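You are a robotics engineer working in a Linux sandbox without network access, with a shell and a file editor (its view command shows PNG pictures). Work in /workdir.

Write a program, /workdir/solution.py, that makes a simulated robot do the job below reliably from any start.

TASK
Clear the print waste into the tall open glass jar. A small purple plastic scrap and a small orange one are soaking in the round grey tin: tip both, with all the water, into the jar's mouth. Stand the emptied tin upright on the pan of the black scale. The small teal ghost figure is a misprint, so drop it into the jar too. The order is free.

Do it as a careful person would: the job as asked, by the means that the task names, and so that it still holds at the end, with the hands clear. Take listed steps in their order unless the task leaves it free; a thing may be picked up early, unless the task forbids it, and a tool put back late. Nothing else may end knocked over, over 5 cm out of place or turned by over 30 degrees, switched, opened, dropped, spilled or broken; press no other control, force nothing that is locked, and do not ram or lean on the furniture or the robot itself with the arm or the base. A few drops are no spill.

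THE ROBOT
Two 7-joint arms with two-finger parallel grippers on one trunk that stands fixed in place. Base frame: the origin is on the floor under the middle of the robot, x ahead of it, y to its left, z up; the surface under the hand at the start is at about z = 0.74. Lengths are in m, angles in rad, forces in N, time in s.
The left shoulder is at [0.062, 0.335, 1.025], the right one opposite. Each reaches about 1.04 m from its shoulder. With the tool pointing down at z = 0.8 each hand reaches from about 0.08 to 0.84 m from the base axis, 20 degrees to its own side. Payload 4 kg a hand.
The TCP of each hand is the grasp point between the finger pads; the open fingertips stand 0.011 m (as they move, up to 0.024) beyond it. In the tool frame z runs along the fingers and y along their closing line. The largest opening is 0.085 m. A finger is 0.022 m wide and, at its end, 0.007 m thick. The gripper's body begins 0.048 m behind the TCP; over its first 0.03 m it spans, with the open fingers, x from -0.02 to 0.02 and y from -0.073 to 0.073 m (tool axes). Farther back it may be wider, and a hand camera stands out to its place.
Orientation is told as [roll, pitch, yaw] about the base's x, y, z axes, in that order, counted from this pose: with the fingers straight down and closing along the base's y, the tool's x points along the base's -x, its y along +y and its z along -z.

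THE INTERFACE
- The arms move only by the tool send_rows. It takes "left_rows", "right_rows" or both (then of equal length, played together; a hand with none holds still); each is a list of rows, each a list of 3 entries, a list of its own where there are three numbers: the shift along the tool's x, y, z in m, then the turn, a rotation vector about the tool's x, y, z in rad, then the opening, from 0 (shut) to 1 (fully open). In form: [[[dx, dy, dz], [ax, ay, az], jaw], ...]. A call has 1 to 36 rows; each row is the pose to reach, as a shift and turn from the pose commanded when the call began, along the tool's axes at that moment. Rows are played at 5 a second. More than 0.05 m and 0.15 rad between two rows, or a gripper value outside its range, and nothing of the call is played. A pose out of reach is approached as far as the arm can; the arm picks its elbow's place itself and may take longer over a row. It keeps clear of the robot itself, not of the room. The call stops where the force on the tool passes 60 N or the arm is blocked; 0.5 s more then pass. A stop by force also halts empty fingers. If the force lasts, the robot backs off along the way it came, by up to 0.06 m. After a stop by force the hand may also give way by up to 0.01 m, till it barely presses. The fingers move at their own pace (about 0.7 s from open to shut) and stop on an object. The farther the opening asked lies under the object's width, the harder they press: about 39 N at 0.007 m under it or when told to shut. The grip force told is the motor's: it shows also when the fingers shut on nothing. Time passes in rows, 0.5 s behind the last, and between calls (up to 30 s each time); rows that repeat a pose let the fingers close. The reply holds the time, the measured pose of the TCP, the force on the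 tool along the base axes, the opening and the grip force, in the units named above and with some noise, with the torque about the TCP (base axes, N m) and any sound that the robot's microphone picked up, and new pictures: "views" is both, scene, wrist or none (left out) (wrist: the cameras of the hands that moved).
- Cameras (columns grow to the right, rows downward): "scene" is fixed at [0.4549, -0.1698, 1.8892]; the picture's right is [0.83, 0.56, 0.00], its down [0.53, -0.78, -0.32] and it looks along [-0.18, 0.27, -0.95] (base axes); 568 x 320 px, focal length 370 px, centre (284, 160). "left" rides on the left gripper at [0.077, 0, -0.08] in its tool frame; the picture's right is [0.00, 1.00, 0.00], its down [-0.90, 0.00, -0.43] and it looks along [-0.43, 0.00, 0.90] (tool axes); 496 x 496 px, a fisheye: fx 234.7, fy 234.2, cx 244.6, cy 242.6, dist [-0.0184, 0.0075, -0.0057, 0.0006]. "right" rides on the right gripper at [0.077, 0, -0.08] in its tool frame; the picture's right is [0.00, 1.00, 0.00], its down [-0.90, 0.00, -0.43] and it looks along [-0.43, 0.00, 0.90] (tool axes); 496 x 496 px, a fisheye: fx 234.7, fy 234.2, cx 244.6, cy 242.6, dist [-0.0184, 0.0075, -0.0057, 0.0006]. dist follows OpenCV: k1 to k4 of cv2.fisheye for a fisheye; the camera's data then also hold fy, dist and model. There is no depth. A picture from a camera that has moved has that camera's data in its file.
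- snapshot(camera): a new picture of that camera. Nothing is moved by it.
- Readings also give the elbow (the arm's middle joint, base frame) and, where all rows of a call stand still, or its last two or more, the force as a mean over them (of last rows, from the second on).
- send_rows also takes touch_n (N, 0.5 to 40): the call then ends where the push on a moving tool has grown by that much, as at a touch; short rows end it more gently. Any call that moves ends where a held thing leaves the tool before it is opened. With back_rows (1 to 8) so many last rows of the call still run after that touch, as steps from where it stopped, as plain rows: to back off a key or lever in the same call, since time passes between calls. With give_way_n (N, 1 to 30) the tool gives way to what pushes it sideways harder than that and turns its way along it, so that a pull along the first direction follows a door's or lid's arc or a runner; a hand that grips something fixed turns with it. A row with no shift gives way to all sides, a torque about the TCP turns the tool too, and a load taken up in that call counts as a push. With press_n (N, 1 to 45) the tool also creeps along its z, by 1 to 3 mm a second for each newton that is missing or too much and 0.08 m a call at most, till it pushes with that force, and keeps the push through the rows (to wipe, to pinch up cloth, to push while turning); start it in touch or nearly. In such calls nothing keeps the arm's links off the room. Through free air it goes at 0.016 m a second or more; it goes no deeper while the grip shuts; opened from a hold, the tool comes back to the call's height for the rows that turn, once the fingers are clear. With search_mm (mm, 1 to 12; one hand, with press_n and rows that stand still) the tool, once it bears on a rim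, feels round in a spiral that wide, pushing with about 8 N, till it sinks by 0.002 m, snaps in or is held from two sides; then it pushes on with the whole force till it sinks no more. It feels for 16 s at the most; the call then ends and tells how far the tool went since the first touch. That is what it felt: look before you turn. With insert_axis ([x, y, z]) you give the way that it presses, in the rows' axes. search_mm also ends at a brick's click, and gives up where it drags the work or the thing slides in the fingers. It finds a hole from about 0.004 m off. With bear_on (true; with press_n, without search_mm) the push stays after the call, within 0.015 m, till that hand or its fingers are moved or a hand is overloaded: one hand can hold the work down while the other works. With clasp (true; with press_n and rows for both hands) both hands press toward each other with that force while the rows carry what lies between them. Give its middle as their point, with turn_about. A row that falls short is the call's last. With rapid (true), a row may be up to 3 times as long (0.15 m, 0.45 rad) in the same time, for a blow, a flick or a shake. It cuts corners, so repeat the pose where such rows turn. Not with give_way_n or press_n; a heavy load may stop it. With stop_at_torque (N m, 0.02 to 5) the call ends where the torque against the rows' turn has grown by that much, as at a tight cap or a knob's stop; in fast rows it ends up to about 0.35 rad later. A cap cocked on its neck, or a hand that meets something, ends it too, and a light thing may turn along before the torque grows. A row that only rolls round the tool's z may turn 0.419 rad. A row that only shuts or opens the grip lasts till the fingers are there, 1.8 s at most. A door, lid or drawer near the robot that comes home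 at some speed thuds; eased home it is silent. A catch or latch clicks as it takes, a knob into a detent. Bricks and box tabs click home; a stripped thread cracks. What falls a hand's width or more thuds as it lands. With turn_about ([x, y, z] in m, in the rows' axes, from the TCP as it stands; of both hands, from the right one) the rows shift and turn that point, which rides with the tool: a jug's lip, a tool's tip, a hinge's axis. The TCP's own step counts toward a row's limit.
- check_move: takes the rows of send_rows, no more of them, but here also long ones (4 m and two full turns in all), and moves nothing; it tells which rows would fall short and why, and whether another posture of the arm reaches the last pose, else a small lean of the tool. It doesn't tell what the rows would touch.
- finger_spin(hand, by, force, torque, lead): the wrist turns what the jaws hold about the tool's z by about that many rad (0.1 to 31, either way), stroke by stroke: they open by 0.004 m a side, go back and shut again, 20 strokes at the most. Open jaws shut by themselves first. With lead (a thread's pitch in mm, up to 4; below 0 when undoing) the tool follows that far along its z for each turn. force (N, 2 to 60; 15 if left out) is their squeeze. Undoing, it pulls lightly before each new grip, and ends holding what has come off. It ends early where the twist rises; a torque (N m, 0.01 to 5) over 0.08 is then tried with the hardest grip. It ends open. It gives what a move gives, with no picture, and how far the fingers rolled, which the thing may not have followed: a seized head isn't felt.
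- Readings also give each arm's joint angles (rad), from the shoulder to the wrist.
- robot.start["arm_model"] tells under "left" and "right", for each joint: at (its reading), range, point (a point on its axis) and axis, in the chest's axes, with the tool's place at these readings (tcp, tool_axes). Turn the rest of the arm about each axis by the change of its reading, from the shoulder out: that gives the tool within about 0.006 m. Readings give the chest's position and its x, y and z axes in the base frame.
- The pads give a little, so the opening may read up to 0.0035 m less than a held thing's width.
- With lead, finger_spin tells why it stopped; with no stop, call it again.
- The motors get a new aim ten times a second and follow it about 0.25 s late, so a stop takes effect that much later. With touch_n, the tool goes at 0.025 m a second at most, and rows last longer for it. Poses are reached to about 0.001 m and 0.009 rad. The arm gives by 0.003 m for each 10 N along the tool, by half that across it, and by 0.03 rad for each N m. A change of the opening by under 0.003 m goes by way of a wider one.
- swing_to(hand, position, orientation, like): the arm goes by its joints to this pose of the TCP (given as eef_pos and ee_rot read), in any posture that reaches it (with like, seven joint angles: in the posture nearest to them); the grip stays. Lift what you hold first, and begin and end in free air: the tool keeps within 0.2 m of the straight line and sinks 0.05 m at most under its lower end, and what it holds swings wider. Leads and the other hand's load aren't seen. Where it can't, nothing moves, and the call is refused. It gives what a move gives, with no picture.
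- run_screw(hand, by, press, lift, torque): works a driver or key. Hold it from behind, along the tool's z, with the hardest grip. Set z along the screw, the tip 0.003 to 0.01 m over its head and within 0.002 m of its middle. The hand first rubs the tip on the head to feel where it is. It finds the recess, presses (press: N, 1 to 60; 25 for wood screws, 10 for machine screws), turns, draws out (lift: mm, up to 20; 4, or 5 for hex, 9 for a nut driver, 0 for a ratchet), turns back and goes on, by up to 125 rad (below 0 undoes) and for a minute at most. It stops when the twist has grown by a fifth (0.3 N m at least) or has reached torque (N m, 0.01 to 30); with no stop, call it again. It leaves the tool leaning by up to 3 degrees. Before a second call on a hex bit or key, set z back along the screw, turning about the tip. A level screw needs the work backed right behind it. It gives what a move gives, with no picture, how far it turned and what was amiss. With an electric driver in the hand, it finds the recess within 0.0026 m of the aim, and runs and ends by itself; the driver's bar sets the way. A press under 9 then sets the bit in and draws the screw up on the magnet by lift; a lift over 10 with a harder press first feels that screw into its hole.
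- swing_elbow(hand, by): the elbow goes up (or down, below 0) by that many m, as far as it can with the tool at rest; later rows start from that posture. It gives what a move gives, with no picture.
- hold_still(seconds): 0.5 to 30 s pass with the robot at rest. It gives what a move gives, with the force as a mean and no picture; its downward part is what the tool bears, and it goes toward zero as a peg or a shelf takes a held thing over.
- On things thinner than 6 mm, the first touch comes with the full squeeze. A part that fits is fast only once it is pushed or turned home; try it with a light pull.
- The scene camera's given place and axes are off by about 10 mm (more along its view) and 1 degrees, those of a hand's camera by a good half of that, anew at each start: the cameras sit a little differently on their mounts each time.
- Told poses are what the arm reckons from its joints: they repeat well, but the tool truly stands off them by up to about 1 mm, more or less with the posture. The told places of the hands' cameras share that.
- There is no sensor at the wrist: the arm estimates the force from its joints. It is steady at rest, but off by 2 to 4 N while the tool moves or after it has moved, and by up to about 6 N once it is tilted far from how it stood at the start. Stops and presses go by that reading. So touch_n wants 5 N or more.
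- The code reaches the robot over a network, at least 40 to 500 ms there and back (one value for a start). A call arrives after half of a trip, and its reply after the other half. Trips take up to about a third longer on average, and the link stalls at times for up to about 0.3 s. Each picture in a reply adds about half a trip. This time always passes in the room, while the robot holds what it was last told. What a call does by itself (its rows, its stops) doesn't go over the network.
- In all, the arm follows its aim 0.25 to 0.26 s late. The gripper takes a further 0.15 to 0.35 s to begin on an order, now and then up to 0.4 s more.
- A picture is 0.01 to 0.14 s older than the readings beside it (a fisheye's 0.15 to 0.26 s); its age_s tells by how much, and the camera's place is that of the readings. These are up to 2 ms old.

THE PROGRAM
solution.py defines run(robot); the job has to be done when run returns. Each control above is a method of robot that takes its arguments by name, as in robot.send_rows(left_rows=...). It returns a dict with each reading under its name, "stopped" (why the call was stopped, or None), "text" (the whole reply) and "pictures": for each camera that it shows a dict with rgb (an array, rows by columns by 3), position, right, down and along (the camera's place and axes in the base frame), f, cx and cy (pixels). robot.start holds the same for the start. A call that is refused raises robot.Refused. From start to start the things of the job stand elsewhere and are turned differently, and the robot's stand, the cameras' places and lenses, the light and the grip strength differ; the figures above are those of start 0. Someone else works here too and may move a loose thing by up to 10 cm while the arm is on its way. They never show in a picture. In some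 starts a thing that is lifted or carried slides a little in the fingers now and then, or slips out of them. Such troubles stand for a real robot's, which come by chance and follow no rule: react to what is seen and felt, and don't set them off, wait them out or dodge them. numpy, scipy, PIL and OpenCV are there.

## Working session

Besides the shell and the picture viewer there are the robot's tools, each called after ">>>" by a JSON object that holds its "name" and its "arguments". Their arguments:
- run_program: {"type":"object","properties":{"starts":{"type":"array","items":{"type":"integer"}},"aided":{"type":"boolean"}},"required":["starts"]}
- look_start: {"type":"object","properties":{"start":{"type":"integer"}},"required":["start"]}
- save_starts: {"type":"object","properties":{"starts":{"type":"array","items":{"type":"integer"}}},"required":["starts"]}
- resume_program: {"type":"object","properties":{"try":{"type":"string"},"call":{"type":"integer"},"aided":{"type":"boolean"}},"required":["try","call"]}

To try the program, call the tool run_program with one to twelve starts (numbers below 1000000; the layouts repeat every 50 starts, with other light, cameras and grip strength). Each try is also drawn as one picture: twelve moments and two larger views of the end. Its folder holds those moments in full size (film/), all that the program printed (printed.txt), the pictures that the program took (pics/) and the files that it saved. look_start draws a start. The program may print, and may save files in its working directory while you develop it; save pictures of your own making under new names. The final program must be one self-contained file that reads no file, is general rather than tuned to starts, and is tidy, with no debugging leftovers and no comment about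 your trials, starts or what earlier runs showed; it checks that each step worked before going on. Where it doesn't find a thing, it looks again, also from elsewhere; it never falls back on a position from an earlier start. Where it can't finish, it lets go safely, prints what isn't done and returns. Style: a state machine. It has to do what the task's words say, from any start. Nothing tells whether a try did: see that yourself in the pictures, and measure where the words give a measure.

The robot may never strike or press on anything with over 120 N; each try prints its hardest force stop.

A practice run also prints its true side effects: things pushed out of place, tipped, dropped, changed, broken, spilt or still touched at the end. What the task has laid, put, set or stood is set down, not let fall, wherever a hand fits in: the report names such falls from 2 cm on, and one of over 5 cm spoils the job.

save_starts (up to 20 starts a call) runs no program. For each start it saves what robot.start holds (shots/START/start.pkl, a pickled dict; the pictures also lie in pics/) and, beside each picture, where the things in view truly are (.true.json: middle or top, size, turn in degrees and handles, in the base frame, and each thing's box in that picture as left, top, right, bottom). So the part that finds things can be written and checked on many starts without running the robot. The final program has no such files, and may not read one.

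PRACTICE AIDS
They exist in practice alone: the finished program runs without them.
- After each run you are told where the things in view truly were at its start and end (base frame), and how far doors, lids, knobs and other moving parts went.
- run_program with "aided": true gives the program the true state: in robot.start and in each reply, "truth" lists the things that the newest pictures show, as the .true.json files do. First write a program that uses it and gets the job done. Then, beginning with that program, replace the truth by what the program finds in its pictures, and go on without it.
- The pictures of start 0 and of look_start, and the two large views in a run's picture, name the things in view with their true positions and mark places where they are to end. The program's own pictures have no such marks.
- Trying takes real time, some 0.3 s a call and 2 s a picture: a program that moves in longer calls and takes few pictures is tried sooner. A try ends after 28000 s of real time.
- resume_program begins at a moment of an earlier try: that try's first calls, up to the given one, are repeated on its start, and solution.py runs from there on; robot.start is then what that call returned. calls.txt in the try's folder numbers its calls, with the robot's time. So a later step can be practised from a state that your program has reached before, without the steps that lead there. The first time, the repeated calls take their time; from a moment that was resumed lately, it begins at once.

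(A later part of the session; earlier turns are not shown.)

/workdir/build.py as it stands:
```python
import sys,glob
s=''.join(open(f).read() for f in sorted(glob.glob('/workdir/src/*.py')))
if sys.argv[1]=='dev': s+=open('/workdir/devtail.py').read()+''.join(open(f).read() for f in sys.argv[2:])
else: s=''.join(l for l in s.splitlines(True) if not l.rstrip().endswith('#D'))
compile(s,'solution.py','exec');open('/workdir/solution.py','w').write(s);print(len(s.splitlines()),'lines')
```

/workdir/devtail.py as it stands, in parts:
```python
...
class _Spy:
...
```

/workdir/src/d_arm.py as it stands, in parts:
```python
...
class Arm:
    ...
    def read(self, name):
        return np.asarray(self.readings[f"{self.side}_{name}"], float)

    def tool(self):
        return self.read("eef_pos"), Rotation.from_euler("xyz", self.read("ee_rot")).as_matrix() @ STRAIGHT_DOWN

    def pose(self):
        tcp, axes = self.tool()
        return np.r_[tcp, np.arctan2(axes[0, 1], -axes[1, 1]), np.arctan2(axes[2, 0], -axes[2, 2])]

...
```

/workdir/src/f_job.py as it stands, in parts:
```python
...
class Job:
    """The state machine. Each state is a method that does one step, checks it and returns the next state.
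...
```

>>> {"name": "resume_program", "arguments": {"try": "016_start21", "call": 56, "aided": true}}

```text
start 21: the program ran to its end; ended at 191 s after 38 calls; force stops 0; side effects: scrap tin tipped; scrap tin is still touched; something was spilt; picture: runs/022_start21/film.png
truly, at the start (base frame, m): broken-off print support middle [0.43, 0.0, 0.759], turned -90.0 degrees; glass storage jar middle [0.466, 0.173, 0.822], turned -77.0 degrees; scrap tin middle [0.43, 0.0, 0.765], turned -90.0 degrees; postal scale pan top [0.718, 0.25, 0.758], turned -90.0 degrees; small ghost figurine middle [0.474, -0.133, 0.769], turned -148.0 degrees
truly, at the end (base frame, m): broken-off print support middle [0.445, 0.06, 0.746], turned 102.0 degrees; glass storage jar middle [0.466, 0.173, 0.822], turned -77.0 degrees; broken-off print support middle [0.565, 0.125, 0.746], turned -75.0 degrees; scrap tin middle [0.468, 0.129, 0.977], turned 47.0 degrees; postal scale pan top [0.718, 0.25, 0.758], turned -90.0 degrees; small ghost figurine middle [0.474, -0.133, 0.769], turned -148.0 degrees; bat charm middle [0.591, 0.003, 0.741], turned -80.0 degrees; rose charm middle [0.585, -0.045, 0.741], turned -50.0 degrees; printed pumpkin middle [0.605, 0.08, 0.767], turned -90.0 degrees; moon charm middle [0.597, -0.097, 0.741], turned -110.0 degrees; postal scale tare button middle [0.614, 0.195, 0.759], slid to -0.0 (shut 0.0, open 0.002); marker pen middle [0.643, -0.044, 0.749], turned 4.0 degrees; spider charm middle [0.589, -0.144, 0.741], turned -102.0 degrees; small ghost figurine middle [0.649, 0.137, 0.769], turned -78.0 degrees; marker pen cap middle [0.647, -0.098, 0.749], turned 4.0 degrees; power key of the postal scale middle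 [0.614, 0.305, 0.759], slid to -0.0 (shut 0.0, open 0.002)
truly, parts that move: postal scale tare button slides from 0 (shut) to 2 (open) mm: -0 at the start, -0 to -0 on the way, -0 at the end; power key of the postal scale slides from 0 (shut) to 2 (open) mm: -0 at the start, -0 to -0 on the way, -0 at the end; right dust flap of the brown mailer box turns from 0 (shut) to 200 (open) degrees: 96 at the start, 96 to 96 on the way, 96 at the end; tuck of the brown mailer box turns from 0 (shut) to 90 (open) degrees: 78 at the start, 78 to 78 on the way, 78 at the end; right dust flap of the large white mailer box turns from 0 (shut) to 200 (open) degrees: 125 at the start, 125 to 125 on the way, 125 at the end; print key of the label printer slides from 0 (shut) to 2 (open) mm: -0 at the start, -0 to -0 on the way, -0 at the end
159.2 t90  [] | 160.9 t90  [] | 162.6 t90  [] | 164.3 t90  [] | 166.0 t90  [] | 167.7 t90  [] | 169.3 t90  [] | 171.0 t90  [] | 172.7 t90  [] | 177.4 t130 thud, thud [] | 179.1 t130  [] | 180.8 t130  [] | 182.4 t130  [] | 184.1 t130  [] | 185.8 t130  [] | 187.5 t130  [] | 189.2 t130  [] | 190.9 t130  [] |
```

View /workdir/runs/022_start21/m.png

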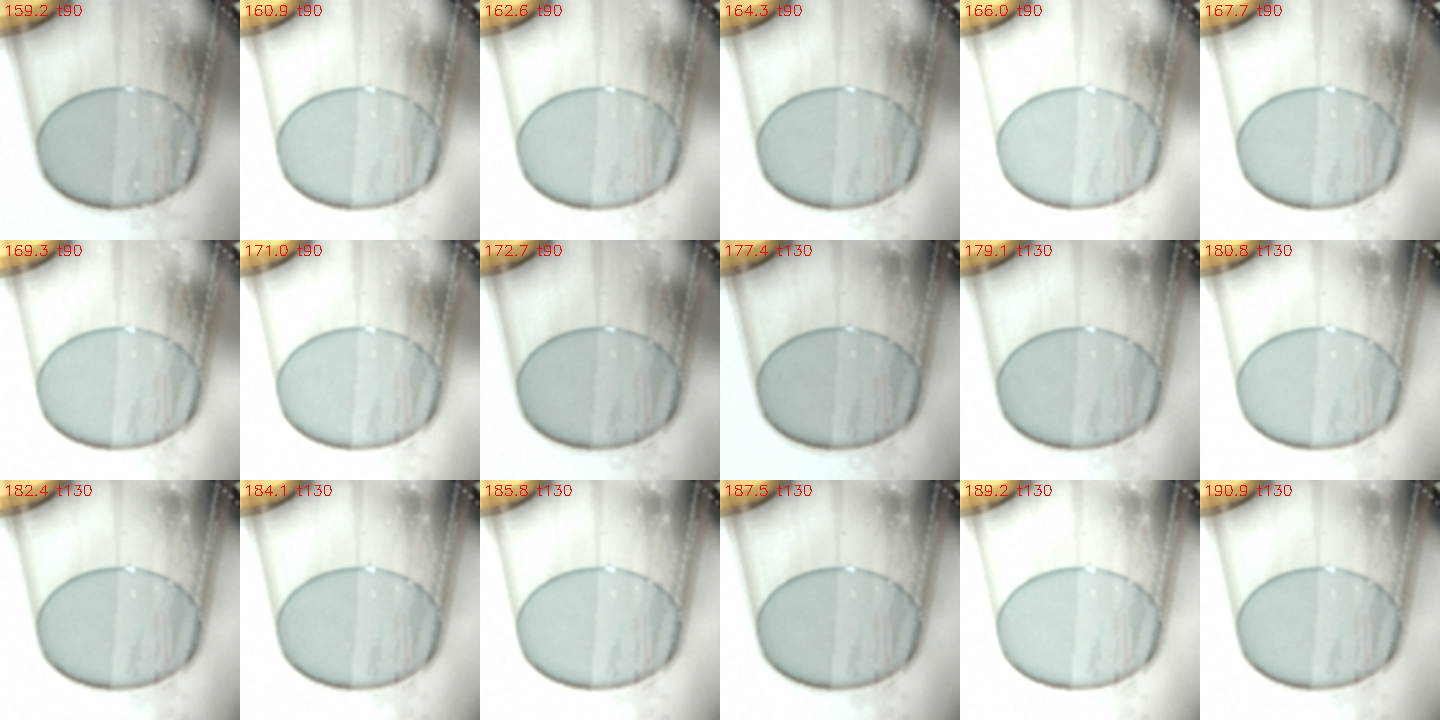

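View /workdir/runs/022_start21/film.png

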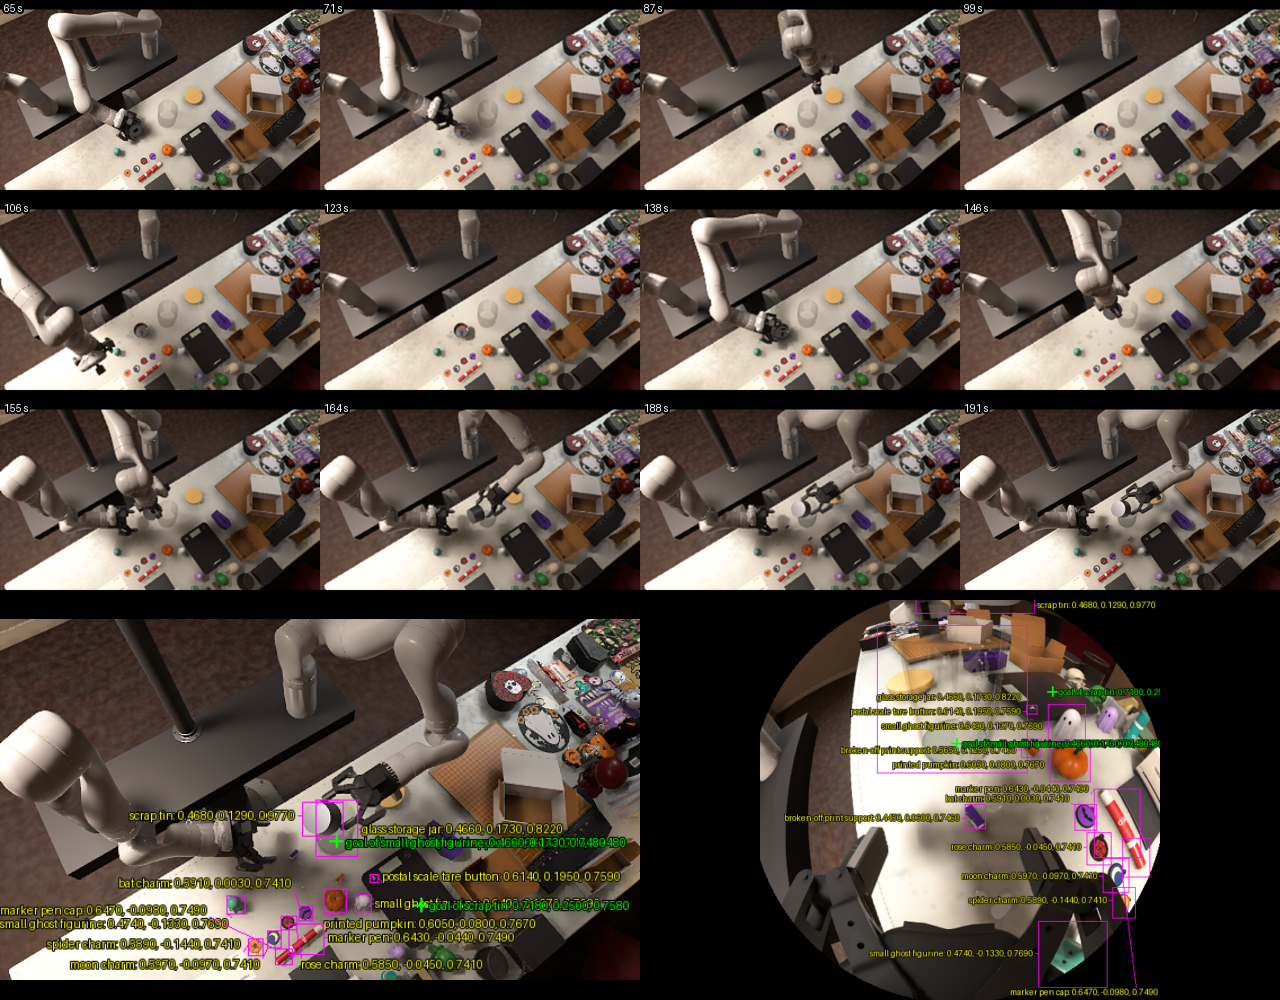

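```bash
cd /workdir && ls runs/022_start21/film runs/016_start21/film && python3 - <<'EOF'
import cv2,glob,numpy as np
F=sorted(glob.glob('runs/022_start21/film/*'))
ims=[]
for f in F[8:12]:
    im=cv2.imread(f);print(f,im.shape)
    h,w=im.shape[:2];c=im[int(h*.38):int(h*.72),int(w*.42):int(w*.68)]
    ims.append(cv2.resize(c,(720,530),interpolation=cv2.INTER_CUBIC))
cv2.imwrite('v/a.png',np.vstack([np.hstack(ims[:2]),np.hstack(ims[2:4])]))
EOF
```

```text
runs/016_start21/film:
00_0s.png
01_22s.png
02_50s.png
03_68s.png
04_81s.png
05_106s.png
06_131s.png
07_159s.png
08_178s.png
09_212s.png
10_235s.png
11_269s.png

runs/022_start21/film:
00_65s.png
01_71s.png
02_87s.png
03_99s.png
04_106s.png
05_123s.png
06_138s.png
07_146s.png
08_155s.png
09_164s.png
10_188s.png
11_191s.png
runs/022_start21/film/08_155s.png (400, 640, 3)
runs/022_start21/film/09_164s.png (400, 640, 3)
runs/022_start21/film/10_188s.png (400, 640, 3)
runs/022_start21/film/11_191s.png (400, 640, 3)
```

View /workdir/v/a.png

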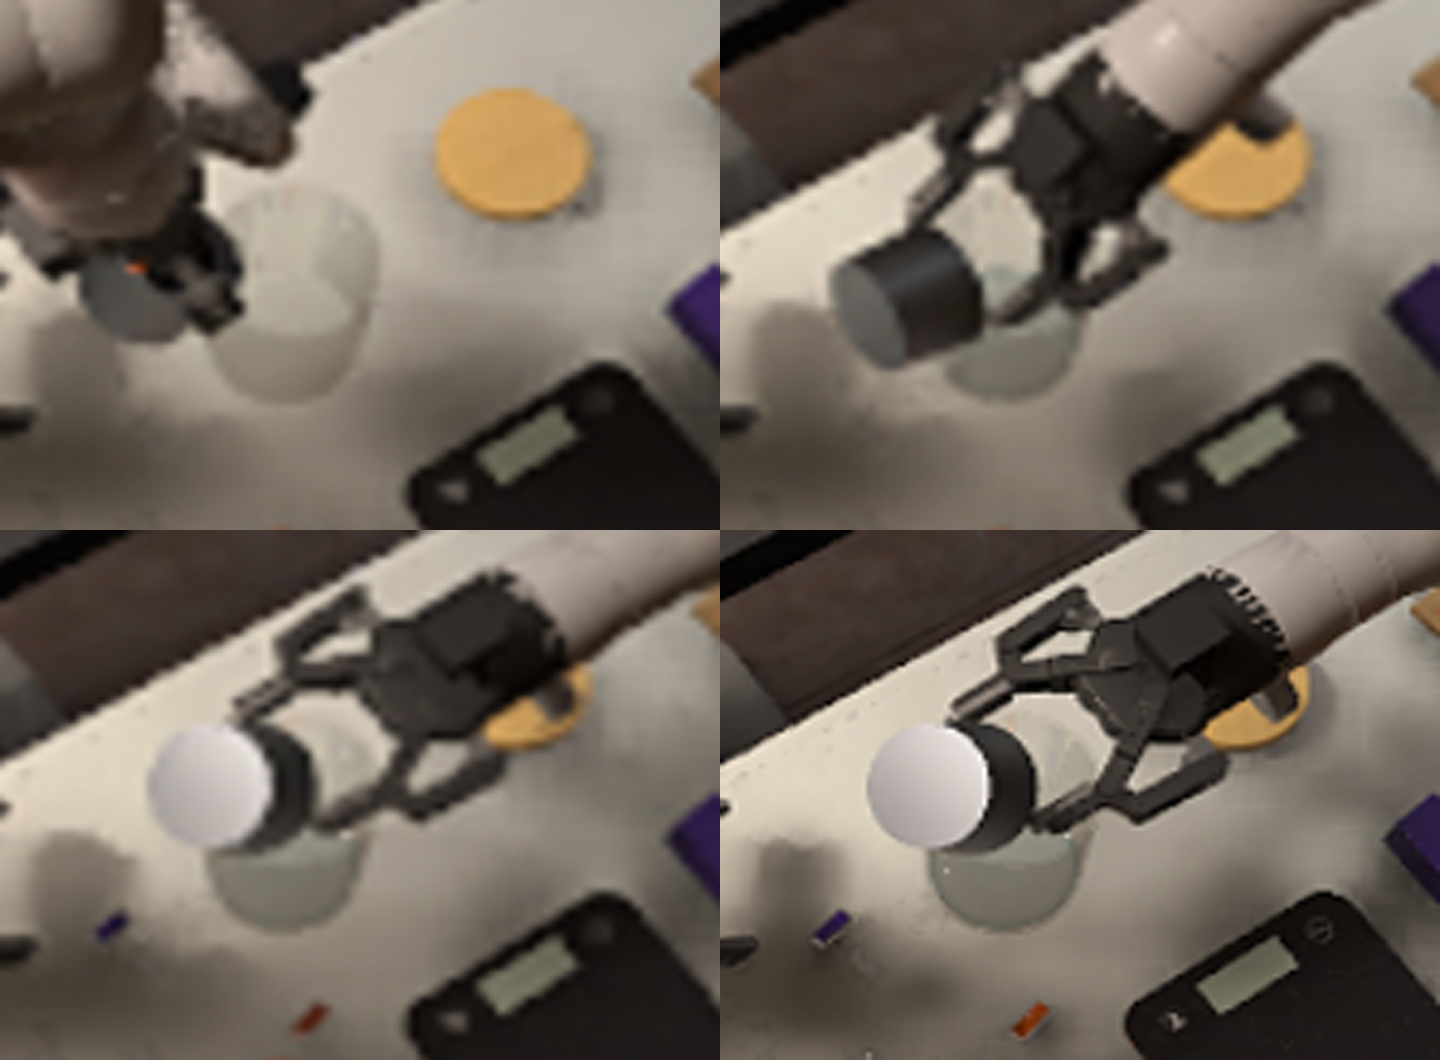

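```bash
cd /workdir && cat > exp6.py <<'EOF'
def run(robot):
    spy=_Spy(robot);J=Job(spy);A=J.arm
    r=robot.snapshot(camera='left');tcp,ax=A.tool()
    print(A.pose(),A.read('opening'),A.read('grasp_force'),[(np.round(ax.T@(np.array(t['centre'])-tcp)*1000),t['tilt']) for t in r['truth'] if t['name']=='scrap tin'])
    cv2.imwrite('m.png',r['pictures']['left']['rgb'][...,::-1])
EOF
python3 build.py dev exp6.py
```

```text
1192 lines
```

>>> {"name": "resume_program", "arguments": {"try": "016_start21", "call": 56, "aided": true}}

```text
start 21: the program ran to its end; ended at 148 s after 1 calls; force stops 0; side effects: scrap tin is still touched; something was spilt; picture: runs/023_start21/film.png
truly, at the start (base frame, m): broken-off print support middle [0.43, 0.0, 0.759], turned -90.0 degrees; glass storage jar middle [0.466, 0.173, 0.822], turned -77.0 degrees; scrap tin middle [0.43, 0.0, 0.765], turned -90.0 degrees; postal scale pan top [0.718, 0.25, 0.758], turned -90.0 degrees; small ghost figurine middle [0.474, -0.133, 0.769], turned -148.0 degrees
truly, at the end (base frame, m): glass storage jar middle [0.466, 0.173, 0.822], turned -77.0 degrees; scrap tin middle [0.448, 0.096, 0.957], turned -46.0 degrees; postal scale pan top [0.718, 0.25, 0.758], turned -90.0 degrees; small ghost figurine middle [0.474, -0.133, 0.769], turned -148.0 degrees; printed pumpkin middle [0.605, 0.08, 0.767], turned -90.0 degrees; postal scale tare button middle [0.614, 0.195, 0.759], slid to -0.0 (shut 0.0, open 0.002); bat charm middle [0.591, 0.003, 0.741], turned -80.0 degrees; small ghost figurine middle [0.649, 0.137, 0.769], turned -78.0 degrees; rose charm middle [0.585, -0.045, 0.741], turned -50.0 degrees; marker pen middle [0.643,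 -0.044, 0.749], turned 4.0 degrees; power key of the postal scale middle [0.614, 0.305, 0.759], slid to -0.0 (shut 0.0, open 0.002); moon charm middle [0.597, -0.097, 0.741], turned -110.0 degrees; lid middle [0.44, 0.37, 0.753], turned -90.0 degrees; marker pen cap middle [0.647, -0.098, 0.749], turned 4.0 degrees; spider charm middle [0.589, -0.144, 0.741], turned -102.0 degrees; postal scale middle [0.7, 0.25, 0.749], turned -90.0 degrees
truly, parts that move: postal scale tare button slides from 0 (shut) to 2 (open) mm: -0 at the start, -0 to -0 on the way, -0 at the end; power key of the postal scale slides from 0 (shut) to 2 (open) mm: -0 at the start, -0 to -0 on the way, -0 at the end
[0.449 0.102 1.002 1.569 0.173] 0.0692 24.2 [(array([-13.,  -1.,  43.]), 35)]
```

```bash
cd /workdir && cp $(ls -d runs/*_start21 | tail -1)/m.png v/a.png; ls -d runs/*_start21 | tail -1
```

```text
runs/023_start21
```

View /workdir/v/a.png

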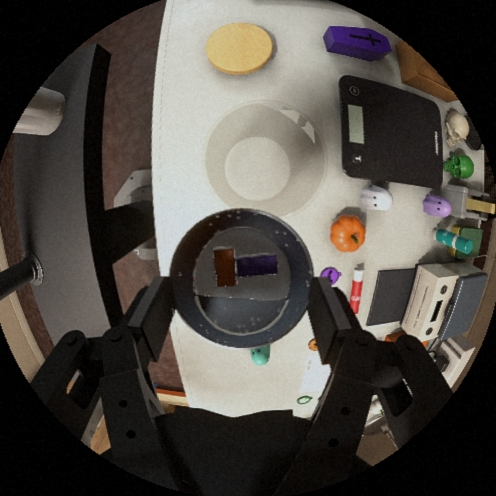

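```bash
cd /workdir && ls && cat build.py && cat src/a_head.py src/b_cam.py
```

```text
aided.py
build.py
dd.py
devtail.py
dv.py
ev.py
exp1.py
exp2.py
exp3.py
exp4.py
exp5.py
exp6.py
lib0.py
mkset.py
mont.py
pics
runs
shots
show.py
solution.py
src
src_bak1
start0
summ.py
t1.py
t10.py
t11.py
t12.py
t13.py
t14.py
t2.py
t3.py
t4.py
t5.py
t6.py
t7.py
t8.py
t9.py
v
import sys,glob
s=''.join(open(f).read() for f in sorted(glob.glob('/workdir/src/*.py')))
if sys.argv[1]=='dev': s+=open('/workdir/devtail.py').read()+''.join(open(f).read() for f in sys.argv[2:])
else: s=''.join(l for l in s.splitlines(True) if not l.rstrip().endswith('#D'))
compile(s,'solution.py','exec');open('/workdir/solution.py','w').write(s);print(len(s.splitlines()),'lines')
"""Clear the print waste into the glass jar and stand the emptied tin on the scale.

The job is a state machine (class Job). All places come from the hand cameras,
whose mounts are first calibrated against the things on the table.
A pose is the array [x, y, z, heading, lean]: the hand's camera side faces the
heading, and the fingers lean from straight down toward it.
"""
import itertools
from collections import Counter

import cv2
import numpy as np
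from scipy import ndimage
from scipy.optimize import least_squares
from scipy.spatial import cKDTree
from scipy.spatial.transform import Rotation

TABLE_Z = 0.74
WORK_AREA = (0.18, 0.76, -0.62, 0.44)  # x from, x to, y from, y to
TABLE_AREA = (0.18, 1.02, -0.70, 0.80)
JAR_RADIUS, JAR_HEIGHT = 0.050, 0.164
TIN_RADIUS, TIN_HEIGHT = 0.037, 0.050
GHOST_RADIUS, GHOST_HEIGHT = 0.020, 0.058
SCALE_LENGTH, SCALE_WIDTH, SCALE_HEIGHT = 0.220, 0.170, 0.018
PAN_OFFSET = 0.018  # from the scale's middle, away from its display
RIM_Z = TABLE_Z + JAR_HEIGHT
PAN_Z = TABLE_Z + SCALE_HEIGHT


def unit(angle):
    """Level unit vector(s) at the given bearing(s)."""
    return np.stack([np.cos(angle), np.sin(angle)], -1)


def bearing(vector):
    return np.arctan2(vector[..., 1], vector[..., 0])


def wrap(angle):
    return (angle + np.pi) % (2 * np.pi) - np.pi


def apart(a, b):
    """Level distance between two places."""
    return float(np.hypot(a[0] - b[0], a[1] - b[1]))


def around(place, reach):
    return place[0] - reach, place[0] + reach, place[1] - reach, place[1] + reach


def at_height(xy, z):
    xy = np.asarray(xy, float)
    return np.concatenate([xy, np.broadcast_to(z, xy.shape[:-1])[..., None]], -1)


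def grid(area, step):
    xs = np.arange(area[0], area[1] + step / 2, step)
    ys = np.arange(area[2], area[3] + step / 2, step)
    return np.stack(np.meshgrid(xs, ys, indexing="ij"), -1)


def ring(count=72):
    return at_height(unit(np.linspace(0, 2 * np.pi, count, endpoint=False)), 0.0)


# ---------------------------------------------------------------- cameras

class View:
    """A picture from a hand's fisheye camera, with its geometry."""

    def __init__(self, picture, side, tool, opening, mount):
        self.side = side
        self.rgb = np.ascontiguousarray(picture["rgb"], np.uint8)
        self.focal = np.array([picture["f"], picture["fy"]])
        self.centre = np.array([picture["cx"], picture["cy"]])
        self.dist = np.asarray(picture["dist"], float)
        self.told_place = np.asarray(picture["position"], float)
        self.told_axes = np.column_stack([picture[k] for k in ("right", "down", "along")])
        self.tool = tool
        self.remount(mount)
        rows, cols = np.indices(self.rgb.shape[:2])
        off_centre = np.hypot(cols - self.centre[0], rows - self.centre[1])
        self.free = off_centre < 0.49 * len(self.rgb)
        self.hide_gripper(opening)

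        smooth = cv2.GaussianBlur(self.rgb.astype(np.float32), (0, 0), 0.8) + 10.0
        self.light = np.log(smooth.mean(-1))
        red, blue = np.log(smooth[..., 0] / smooth[..., 1]), np.log(smooth[..., 2] / smooth[..., 1])
        shade = self.light - np.percentile(self.light[self.free], 90)
        self.grey = (np.abs(red - 0.05) < 0.17) & (blue > -0.3) & (blue < 0.25)
        self.bare = self.grey & (shade > -0.7)
        self.black = (shade < -0.9) & (np.abs(red - 0.1) < 0.25) & (np.abs(blue + 0.05) < 0.3)
        greenish = (red < np.median(red[self.grey]) - 0.11) & (blue > -0.4) & (blue < 0.04)
        self.teal = ndimage.binary_propagation(greenish & (red < -0.2) & (blue > 0.5 * red - 0.08), mask=greenish)
        self.purple = (red > 0.08) & (blue > 0.42)
        self.orange = (red > 0.5) & (blue < -0.15)

    def remount(self, mount):
        """Apply a correction of the mount: a shift and a turn in the camera's axes."""
        self.place = self.told_place + self.told_axes @ mount[:3]
        self.axes = self.told_axes @ Rotation.from_rotvec(mount[3:]).as_matrix()

    def bend(self, angle):
        return angle * np.polyval(np.r_[self.dist[::-1], 1.0], angle ** 2)

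    def project(self, points):
        local = (points - self.place) @ self.axes
        radius = np.hypot(local[..., 0], local[..., 1]) + 1e-12
        gain = self.bend(np.minimum(np.arctan2(radius, local[..., 2]), 1.6)) / radius
        return self.centre + self.focal * local[..., :2] * gain[..., None]

    def local_rays(self, pixels):
        flat = (pixels - self.centre) / self.focal
        bent = np.linalg.norm(flat, axis=-1, keepdims=True) + 1e-12
        angles = np.linspace(0.0, 1.6, 200)
        angle = np.interp(bent, self.bend(angles), angles)
        return np.concatenate([flat / bent * np.sin(angle), np.cos(angle)], -1)

    def sample(self, image, points):
        """Values of an image at the projections of a 2-D array of points."""
        pixels = self.project(points).astype(np.float32)
        return cv2.remap(image.astype(np.float32), pixels[..., 0], pixels[..., 1], cv2.INTER_LINEAR)

    def covered_by(self, points):
        """The part of the picture inside the outline of these points."""
        mask = np.zeros(self.rgb.shape[:2], np.uint8)
        cv2.fillConvexPoly(mask, cv2.convexHull(self.project(points).astype(np.int32)), 1)
        return mask > 0

    def from_tool(self, points):
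        return self.tool[0] + points @ self.tool[1].T

    def hide_gripper(self, opening):
        half = opening / 2
        parts = [((-0.075, 0.075, -0.09), (-0.045, 0.045, -0.043))]  # each end: y from, y to, z
        for s in (-1, 1):
            pad = (s * (half - 0.005), s * (half + 0.016))
            joint = (s * (half - 0.007), s * (half + 0.036), -0.012)
            parts += [((*pad, 0.036 - 0.4 * half), (*pad, -0.02)), (joint, (0.0, s * 0.075, -0.08))]
        share = np.linspace(0, 1, 6)[:, None, None, None]
        for part in parts:
            corners = np.array([(x, y, z) for *ys, z in part for y in ys for x in (-0.018, 0.02)])
            points = (corners[:, None] * share + corners[None] * (1 - share)).reshape(-1, 3)
            self.free &= ~self.covered_by(self.from_tool(points))


def match_features(views):
    """Pairs of rays (view, view, rays, rays) that meet at the same marks on the table."""
    step = 0.002
    cells = at_height(grid(TABLE_AREA, step), TABLE_Z)
    plans = []
    for view in views:
        plan = view.sample(view.light, cells)
        plan -= cv2.GaussianBlur(plan, (0, 0), 8)
        plan /= np.sqrt(cv2.GaussianBlur(plan ** 2, (0, 0), 8) + 0.01)
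        usable = view.sample(view.free, cells) > 0.99
        usable &= np.linalg.norm(cells[..., :2] - view.place[:2], axis=-1) < 1.6 * (view.place[2] - TABLE_Z)
        usable = ndimage.binary_erosion(usable, iterations=8)
        plans.append((view, np.clip(128 + 50 * plan, 0, 255).astype(np.uint8), usable))
    pairs = []
    for (a, plan_a, usable_a), (b, plan_b, usable_b) in itertools.combinations(plans, 2):
        marks = cv2.goodFeaturesToTrack(plan_a, 300, 0.08, 5, mask=(usable_a & usable_b).astype(np.uint8), blockSize=5)
        if marks is None:
            continue
        moved, found, error = cv2.calcOpticalFlowPyrLK(plan_a, plan_b, marks, None, winSize=(13, 13), maxLevel=3)
        back = cv2.calcOpticalFlowPyrLK(plan_b, plan_a, moved, None, winSize=(13, 13), maxLevel=3)[0]
        kept = ((found == 1) & (error < 12) & (np.linalg.norm(back - marks, axis=-1) < 0.3)).ravel()
        if kept.sum() >= 5:
            rays = [view.local_rays(view.project(at_height(cells[0, 0, :2] + step * spots[kept, 0, ::-1], TABLE_Z)))
                    for view, spots in ((a, marks), (b, moved))]
            pairs.append((a, b, *rays))
    return pairs


def calibrate(views):
    """Mount corrections that make matched rays meet, for the hands that have enough of them."""
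    pairs = match_features(views)
    if not pairs:
        return {}
    spread = np.tile([0.005] * 3 + [0.01] * 3, 2)

    def mounts(x):
        return dict(zip(("left", "right"), (x * spread).reshape(2, 6)))

    def misses(x):
        """By what angle each pair of rays misses, and how far over the table it meets."""
        for view in views:
            view.remount(mounts(x)[view.side])
        angles, heights = [], []
        for a, b, rays_a, rays_b in pairs:
            u, v, base = rays_a @ a.axes.T, rays_b @ b.axes.T, b.place - a.place
            normal = np.cross(u, v)
            lever = np.hypot(np.linalg.norm(np.cross(base, u), axis=1), np.linalg.norm(np.cross(base, v), axis=1))
            angles.append(normal @ base / (lever + 1e-9))
            length = np.sum(np.cross(base, v) * normal, 1) / (np.sum(normal ** 2, 1) + 1e-12)
            heights.append(a.place[2] + length * u[:, 2] - TABLE_Z)
        return np.concatenate(angles), np.concatenate(heights)

    def residuals(x, flat):
        angles, heights = misses(x)
        return np.r_[angles / 0.001, (heights[flat] - 0.002) / 0.003, 0.3 * x]

    x = least_squares(residuals, np.zeros(12), loss="soft_l1", args=([],)).x
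    for band in (0.008, 0.004):
        flat = np.abs(misses(x)[1] - 0.002) < band
        x = least_squares(residuals, x, loss="cauchy", args=(flat,)).x
    good = np.abs(misses(x)[0]) < 0.003
    note('calib', len(good), good.sum(), x * spread * 1000)  #D
    sides = np.concatenate([[(a.side, b.side)] * len(rays) for a, b, rays, _ in pairs])
    return {side: mount for side, mount in mounts(x).items() if np.sum(good & (sides == side).any(1)) >= 50}
```

```bash
cd /workdir && cat src/c_see.py
```

```text
# ---------------------------------------------------------------- finding things

def across_edge(view, image, points, normals, shifts):
    """An image's values at these distances outside of edge points."""
    return np.array([view.sample(image, points + at_height(normals * shift, 0.0)) for shift in shifts])


def silhouette(view, centres, radius, height):
    """Outline points, outward normals and weights of upright cylinders on the table."""
    offset = view.place[:2] - centres[:, None]
    distance = np.linalg.norm(offset, axis=-1)
    normals = np.broadcast_to(unit(np.linspace(0, 2 * np.pi, 48, endpoint=False)), (len(centres), 48, 2))
    levels = np.where(np.sum(offset * normals, -1) > radius, 0.0, height)
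    tangent = np.arccos(radius / np.maximum(distance, radius))
    normals = np.concatenate([normals, unit(bearing(offset) + tangent * np.repeat([-1, 1], 8))], 1)
    levels = np.hstack([levels, np.tile(np.linspace(0.06, 0.94, 8) * height, (len(centres), 2))])
    side_weight = np.clip((distance - radius) / radius * height / (view.place[2] - TABLE_Z), 0, 1)
    weights = np.hstack([np.ones((len(centres), 48)), np.repeat(side_weight, 16, 1)])
    return at_height(centres[:, None] + radius * normals, TABLE_Z + levels), normals, weights


def jar_evidence(view, centres, gap):
    """Glass dims the table behind it a little, from its outline up to its floor; water adds a dark ring there."""
    layers = np.dstack([view.light, view.bare & view.free])

    def edge(points, normals):
        """How much of a sharp step (not a shadow's slope) and of a dark line there is, and where it is seen."""
        shifts = np.array([-gap - 0.006, -gap - 0.002, 0.0, gap + 0.002, gap + 0.006])
        light, table = np.moveaxis(across_edge(view, layers, points, normals, shifts), -1, 0)
        slope = np.maximum(light[1] - light[0], 0) + np.maximum(light[4] - light[3], 0)
        return (np.tanh((light[3] - light[1] - 1.3 * slope) / 0.03),
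                np.tanh((np.minimum(light[0], light[4]) - light[2]) / 0.03), table.min(0) > 0.9)

    points, normals, weights = silhouette(view, centres, 0.97 * JAR_RADIUS, JAR_HEIGHT)
    wall, _, wall_seen = edge(points, normals)
    floor = at_height(centres[:, None] + 0.93 * JAR_RADIUS * normals[:, :48:2], TABLE_Z + 0.008)
    share = (view.place[2] - RIM_Z) / (view.place[2] - TABLE_Z)
    at_mouth = view.place[:2] + share * (floor[..., :2] - view.place[:2])
    in_mouth = np.linalg.norm(at_mouth - centres[:, None], axis=-1) < 0.9 * JAR_RADIUS
    dry, wet, floor_seen = edge(floor, -normals[:, :48:2])
    support = np.sum(wall * wall_seen * weights, 1) + np.sum(np.array([dry, wet]) * floor_seen * in_mouth, 2).max(0)
    return support, np.sum(np.maximum(wall_seen, 0.2) * weights, 1) + np.sum(np.maximum(floor_seen, 0.2) * in_mouth, 1)


def tin_evidence(view, centres, gap):
    """The tin is grey and much darker than the table around it."""
    points, normals, weights = silhouette(view, centres, TIN_RADIUS, TIN_HEIGHT)
    inner, outer = across_edge(view, np.dstack([view.light, view.free, view.grey]), points, normals, (-gap, gap))
    weights = weights * (inner[..., 1] * outer[..., 1] > 0.9)
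    darker = np.tanh((outer[..., 0] - inner[..., 0]) / 0.5) * (0.5 + 0.5 * inner[..., 2])
    return np.sum(darker * weights, 1), np.sum(weights, 1)


def ghost_evidence(view, centres, gap):
    """The standing ghost is teal up to its outline; its dome counts as a lower flat top."""
    points, normals, weights = silhouette(view, centres, 0.95 * GHOST_RADIUS, GHOST_HEIGHT - GHOST_RADIUS / 2)
    inner, outer = across_edge(view, np.dstack([view.teal, view.free]), points, normals, (-2 * gap, 2 * gap))
    weights = weights * (inner[..., 1] * outer[..., 1] > 0.9)
    return np.sum((inner[..., 0] - outer[..., 0]) * weights, 1), np.sum(weights, 1)


def find_round(views, area, evidence, least):
    """The place in the area that the evidence speaks for most, or None if that is under the least (0 to 1)."""
    def scores(centres, gap):
        support, seen = np.sum([evidence(view, centres, gap) for view in views], 0)
        return support / (seen + 10 * len(views))

    cells = grid(area, 0.005)
    parts = np.array_split(cells.reshape(-1, 2), 1 + cells.size // 10000)
    rough = np.concatenate([scores(part, 0.004) for part in parts]).reshape(cells.shape[:2])
    peaks = rough == ndimage.maximum_filter(rough, 5)
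    near = np.concatenate([grid(around(peak, 0.005), 0.0005).reshape(-1, 2)
                           for peak in cells[peaks][np.argsort(-rough[peaks])[:5]]])
    fine = (scores(near, 0.0015) + scores(near, 0.003)) / 2
    note(evidence.__name__, len(views), near[np.argmax(fine)], fine.max(), 'next', np.max(fine[np.linalg.norm(near - near[np.argmax(fine)], axis=1) > 0.02], initial=0))  #D
    return near[np.argmax(fine)] if fine.max() > least else None


def find_ghost(views, area):
    """Where several views agree on a teal thing of the ghost's bulk and height, or None."""
    cells = grid(area, 0.004)

    def teal_share(shift, height):
        layers = [view.sample(np.dstack([view.teal & view.free, view.free]), at_height(cells + shift, TABLE_Z + height))
                  for view in views]
        teal, seen = np.moveaxis(np.sum(layers, 0), -1, 0)
        return teal / np.maximum(seen, 2.0)

    bulk = np.mean([teal_share(0.013 * unit(a), 0.02) for a in np.arange(6) * np.pi / 3], 0)
    too_tall = ndimage.maximum_filter(teal_share(0.0, GHOST_HEIGHT + 0.028), 13) > 0.9
    score = ndimage.gaussian_filter(bulk, 1.0) * ~too_tall
    note('find_ghost', score.max(), cells.reshape(-1, 2)[np.argmax(score)])  #D
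    return cells.reshape(-1, 2)[np.argmax(score)] if score.max() > 0.55 else None


def measure_ghost(view, near, reach):
    """Place, bearing of the long axis and slenderness of the ghost-sized teal patch nearest to a place."""
    step = 0.001
    cells = grid(around(near, reach + 0.05), step)
    patch = view.sample(view.teal, at_height(cells, TABLE_Z + 0.024)) > 0.5
    labels, count = ndimage.label(ndimage.binary_opening(ndimage.binary_closing(patch, iterations=2), iterations=2))
    found = []
    for label in range(1, count + 1):
        shape = cv2.moments(cv2.convexHull(np.argwhere(labels == label).astype(np.int32)))
        if 0.0006 < shape["m00"] * step ** 2 < 0.005:
            place = cells[0, 0] + step * np.array([shape["m10"], shape["m01"]]) / shape["m00"]
            sizes, axes = np.linalg.eigh([[shape["mu20"], shape["mu11"]], [shape["mu11"], shape["mu02"]]])
            if apart(place, near) < reach:
                found.append((place, float(bearing(axes[:, 1])), float(np.sqrt(sizes[1] / sizes[0]))))
    return min(found, key=lambda ghost: apart(ghost[0], near), default=None)


def find_pan(views, area):
    """The middle of the pan of the black slab that has the scale's size and a display, or None."""
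    half = np.array([SCALE_LENGTH, SCALE_WIDTH]) / 2
    border = np.array([p for a in np.linspace(-0.8, 0.8, 7) for p in ((a, -1), (a, 1), (-1, a), (1, a))])
    outward = np.trunc(border)
    inside = grid((-0.05, 0.08, -0.06, 0.06), 0.03).reshape(-1, 2)
    display = grid((-0.09, -0.08, -0.015, 0.015), 0.01).reshape(-1, 2)
    step = 0.002
    cells = grid(np.add(area, [-0.16, 0.16, -0.16, 0.16]), step)
    plan = np.sum([view.sample(np.dstack([view.black & view.free, view.free]), at_height(cells, PAN_Z))
                   for view in views], 0)

    def black_share(places):
        index = np.clip(np.rint((places - cells[0, 0]) / step).astype(int), 0, np.array(plan.shape[:2]) - 1)
        black, seen = plan[index[..., 0], index[..., 1]].sum(1).T
        return (black + 1) / (seen + 2)

    def best_fit(centres, turns, gap):
        fits = []
        for turn in turns:
            axes = np.array([unit(turn), unit(turn + np.pi / 2)])
            within, beyond, pan, screen = (black_share(centres[:, None] + spots @ axes) for spots in (
                border * half - gap * outward, border * half + gap * outward, inside, display))
            score = (within - beyond) * (0.5 + 0.5 * pan) * (1 - 0.5 * screen)
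            fits.append((score.max(), turn, centres[np.argmax(score)]))
        return max(fits, key=lambda fit: fit[0])

    _, turn, centre = best_fit(grid(area, 0.01).reshape(-1, 2), np.radians(np.arange(0, 360, 10)), 0.012)
    score, turn, centre = best_fit(grid(around(centre, 0.014), step).reshape(-1, 2),
                                   turn + np.radians(np.arange(-8, 9)), 0.004)
    note('find_pan', len(views), centre + PAN_OFFSET * unit(turn), turn, score)  #D
    return centre + PAN_OFFSET * unit(turn) if score > 0.4 else None


def rim_sharpness(view, centres, normals):
    """How well tin rims with these middles and this ring of outward normals lie on sharp edges."""
    profile = np.array([view.sample(view.light, centres[:, None] + (TIN_RADIUS + shift) * normals)
                        for shift in (-0.0022, -0.0005, 0.0012)])
    return np.mean(np.tanh(np.abs(profile[2] - profile[1]) / 0.12) + np.tanh((profile[1] - profile[0]) / 0.12), -1) / 2


def find_rim(view, middle, spans, normals):
    """The middle of the tin's rim, searched along the spans from the expected one, or None."""
    for scale in (1.0, 0.1):
        centres = middle + scale * grid((-1, 1, -1, 1), 0.025).reshape(-1, 2) @ spans
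        sharpness = rim_sharpness(view, centres, normals)
        middle = centres[np.argmax(sharpness)]
    note('rim', middle, sharpness.max())  #D
    return middle if sharpness.max() > 0.46 else None


def find_standing_tin(view, place, level, reach):
    """The place of the tin that stands upright near there on this level, or None."""
    rim = find_rim(view, np.r_[place, level + TIN_HEIGHT], reach * np.eye(3)[:2], ring())
    return None if rim is None else rim[:2]


def scraps_within(view, points, least):
    """The scraps' colours that fill at least that many pixels inside the outline of these points."""
    region = view.covered_by(points)
    note('scraps', np.sum(view.purple & region), np.sum(view.orange & region))  #D
    return {name for name, mask in (("purple", view.purple), ("orange", view.orange))
            if np.sum(mask & region) >= least}


def find_clutter(views, known):
    """Points over the table that no view shows to be empty, apart from the known (place, radius) things."""
    cells = grid(TABLE_AREA, 0.008)
    unknown = np.all([np.linalg.norm(cells - place, axis=-1) > radius + 0.02 for place, radius in known], 0)
    points = []
    for height in np.arange(0.015, 0.13, 0.015):
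        level = at_height(cells, TABLE_Z + height)
        empty, seen = np.moveaxis(np.sum(
            [view.sample(np.dstack([view.bare & view.free, view.free]), level) for view in views], 0), -1, 0)
        past_near_edge = np.logical_or.accumulate(empty > 0.5 * seen, axis=0)
        unknown &= (empty < 0.5) & (seen > 1.5) & past_near_edge
        points.append(level[unknown])
    return np.concatenate(points)
```

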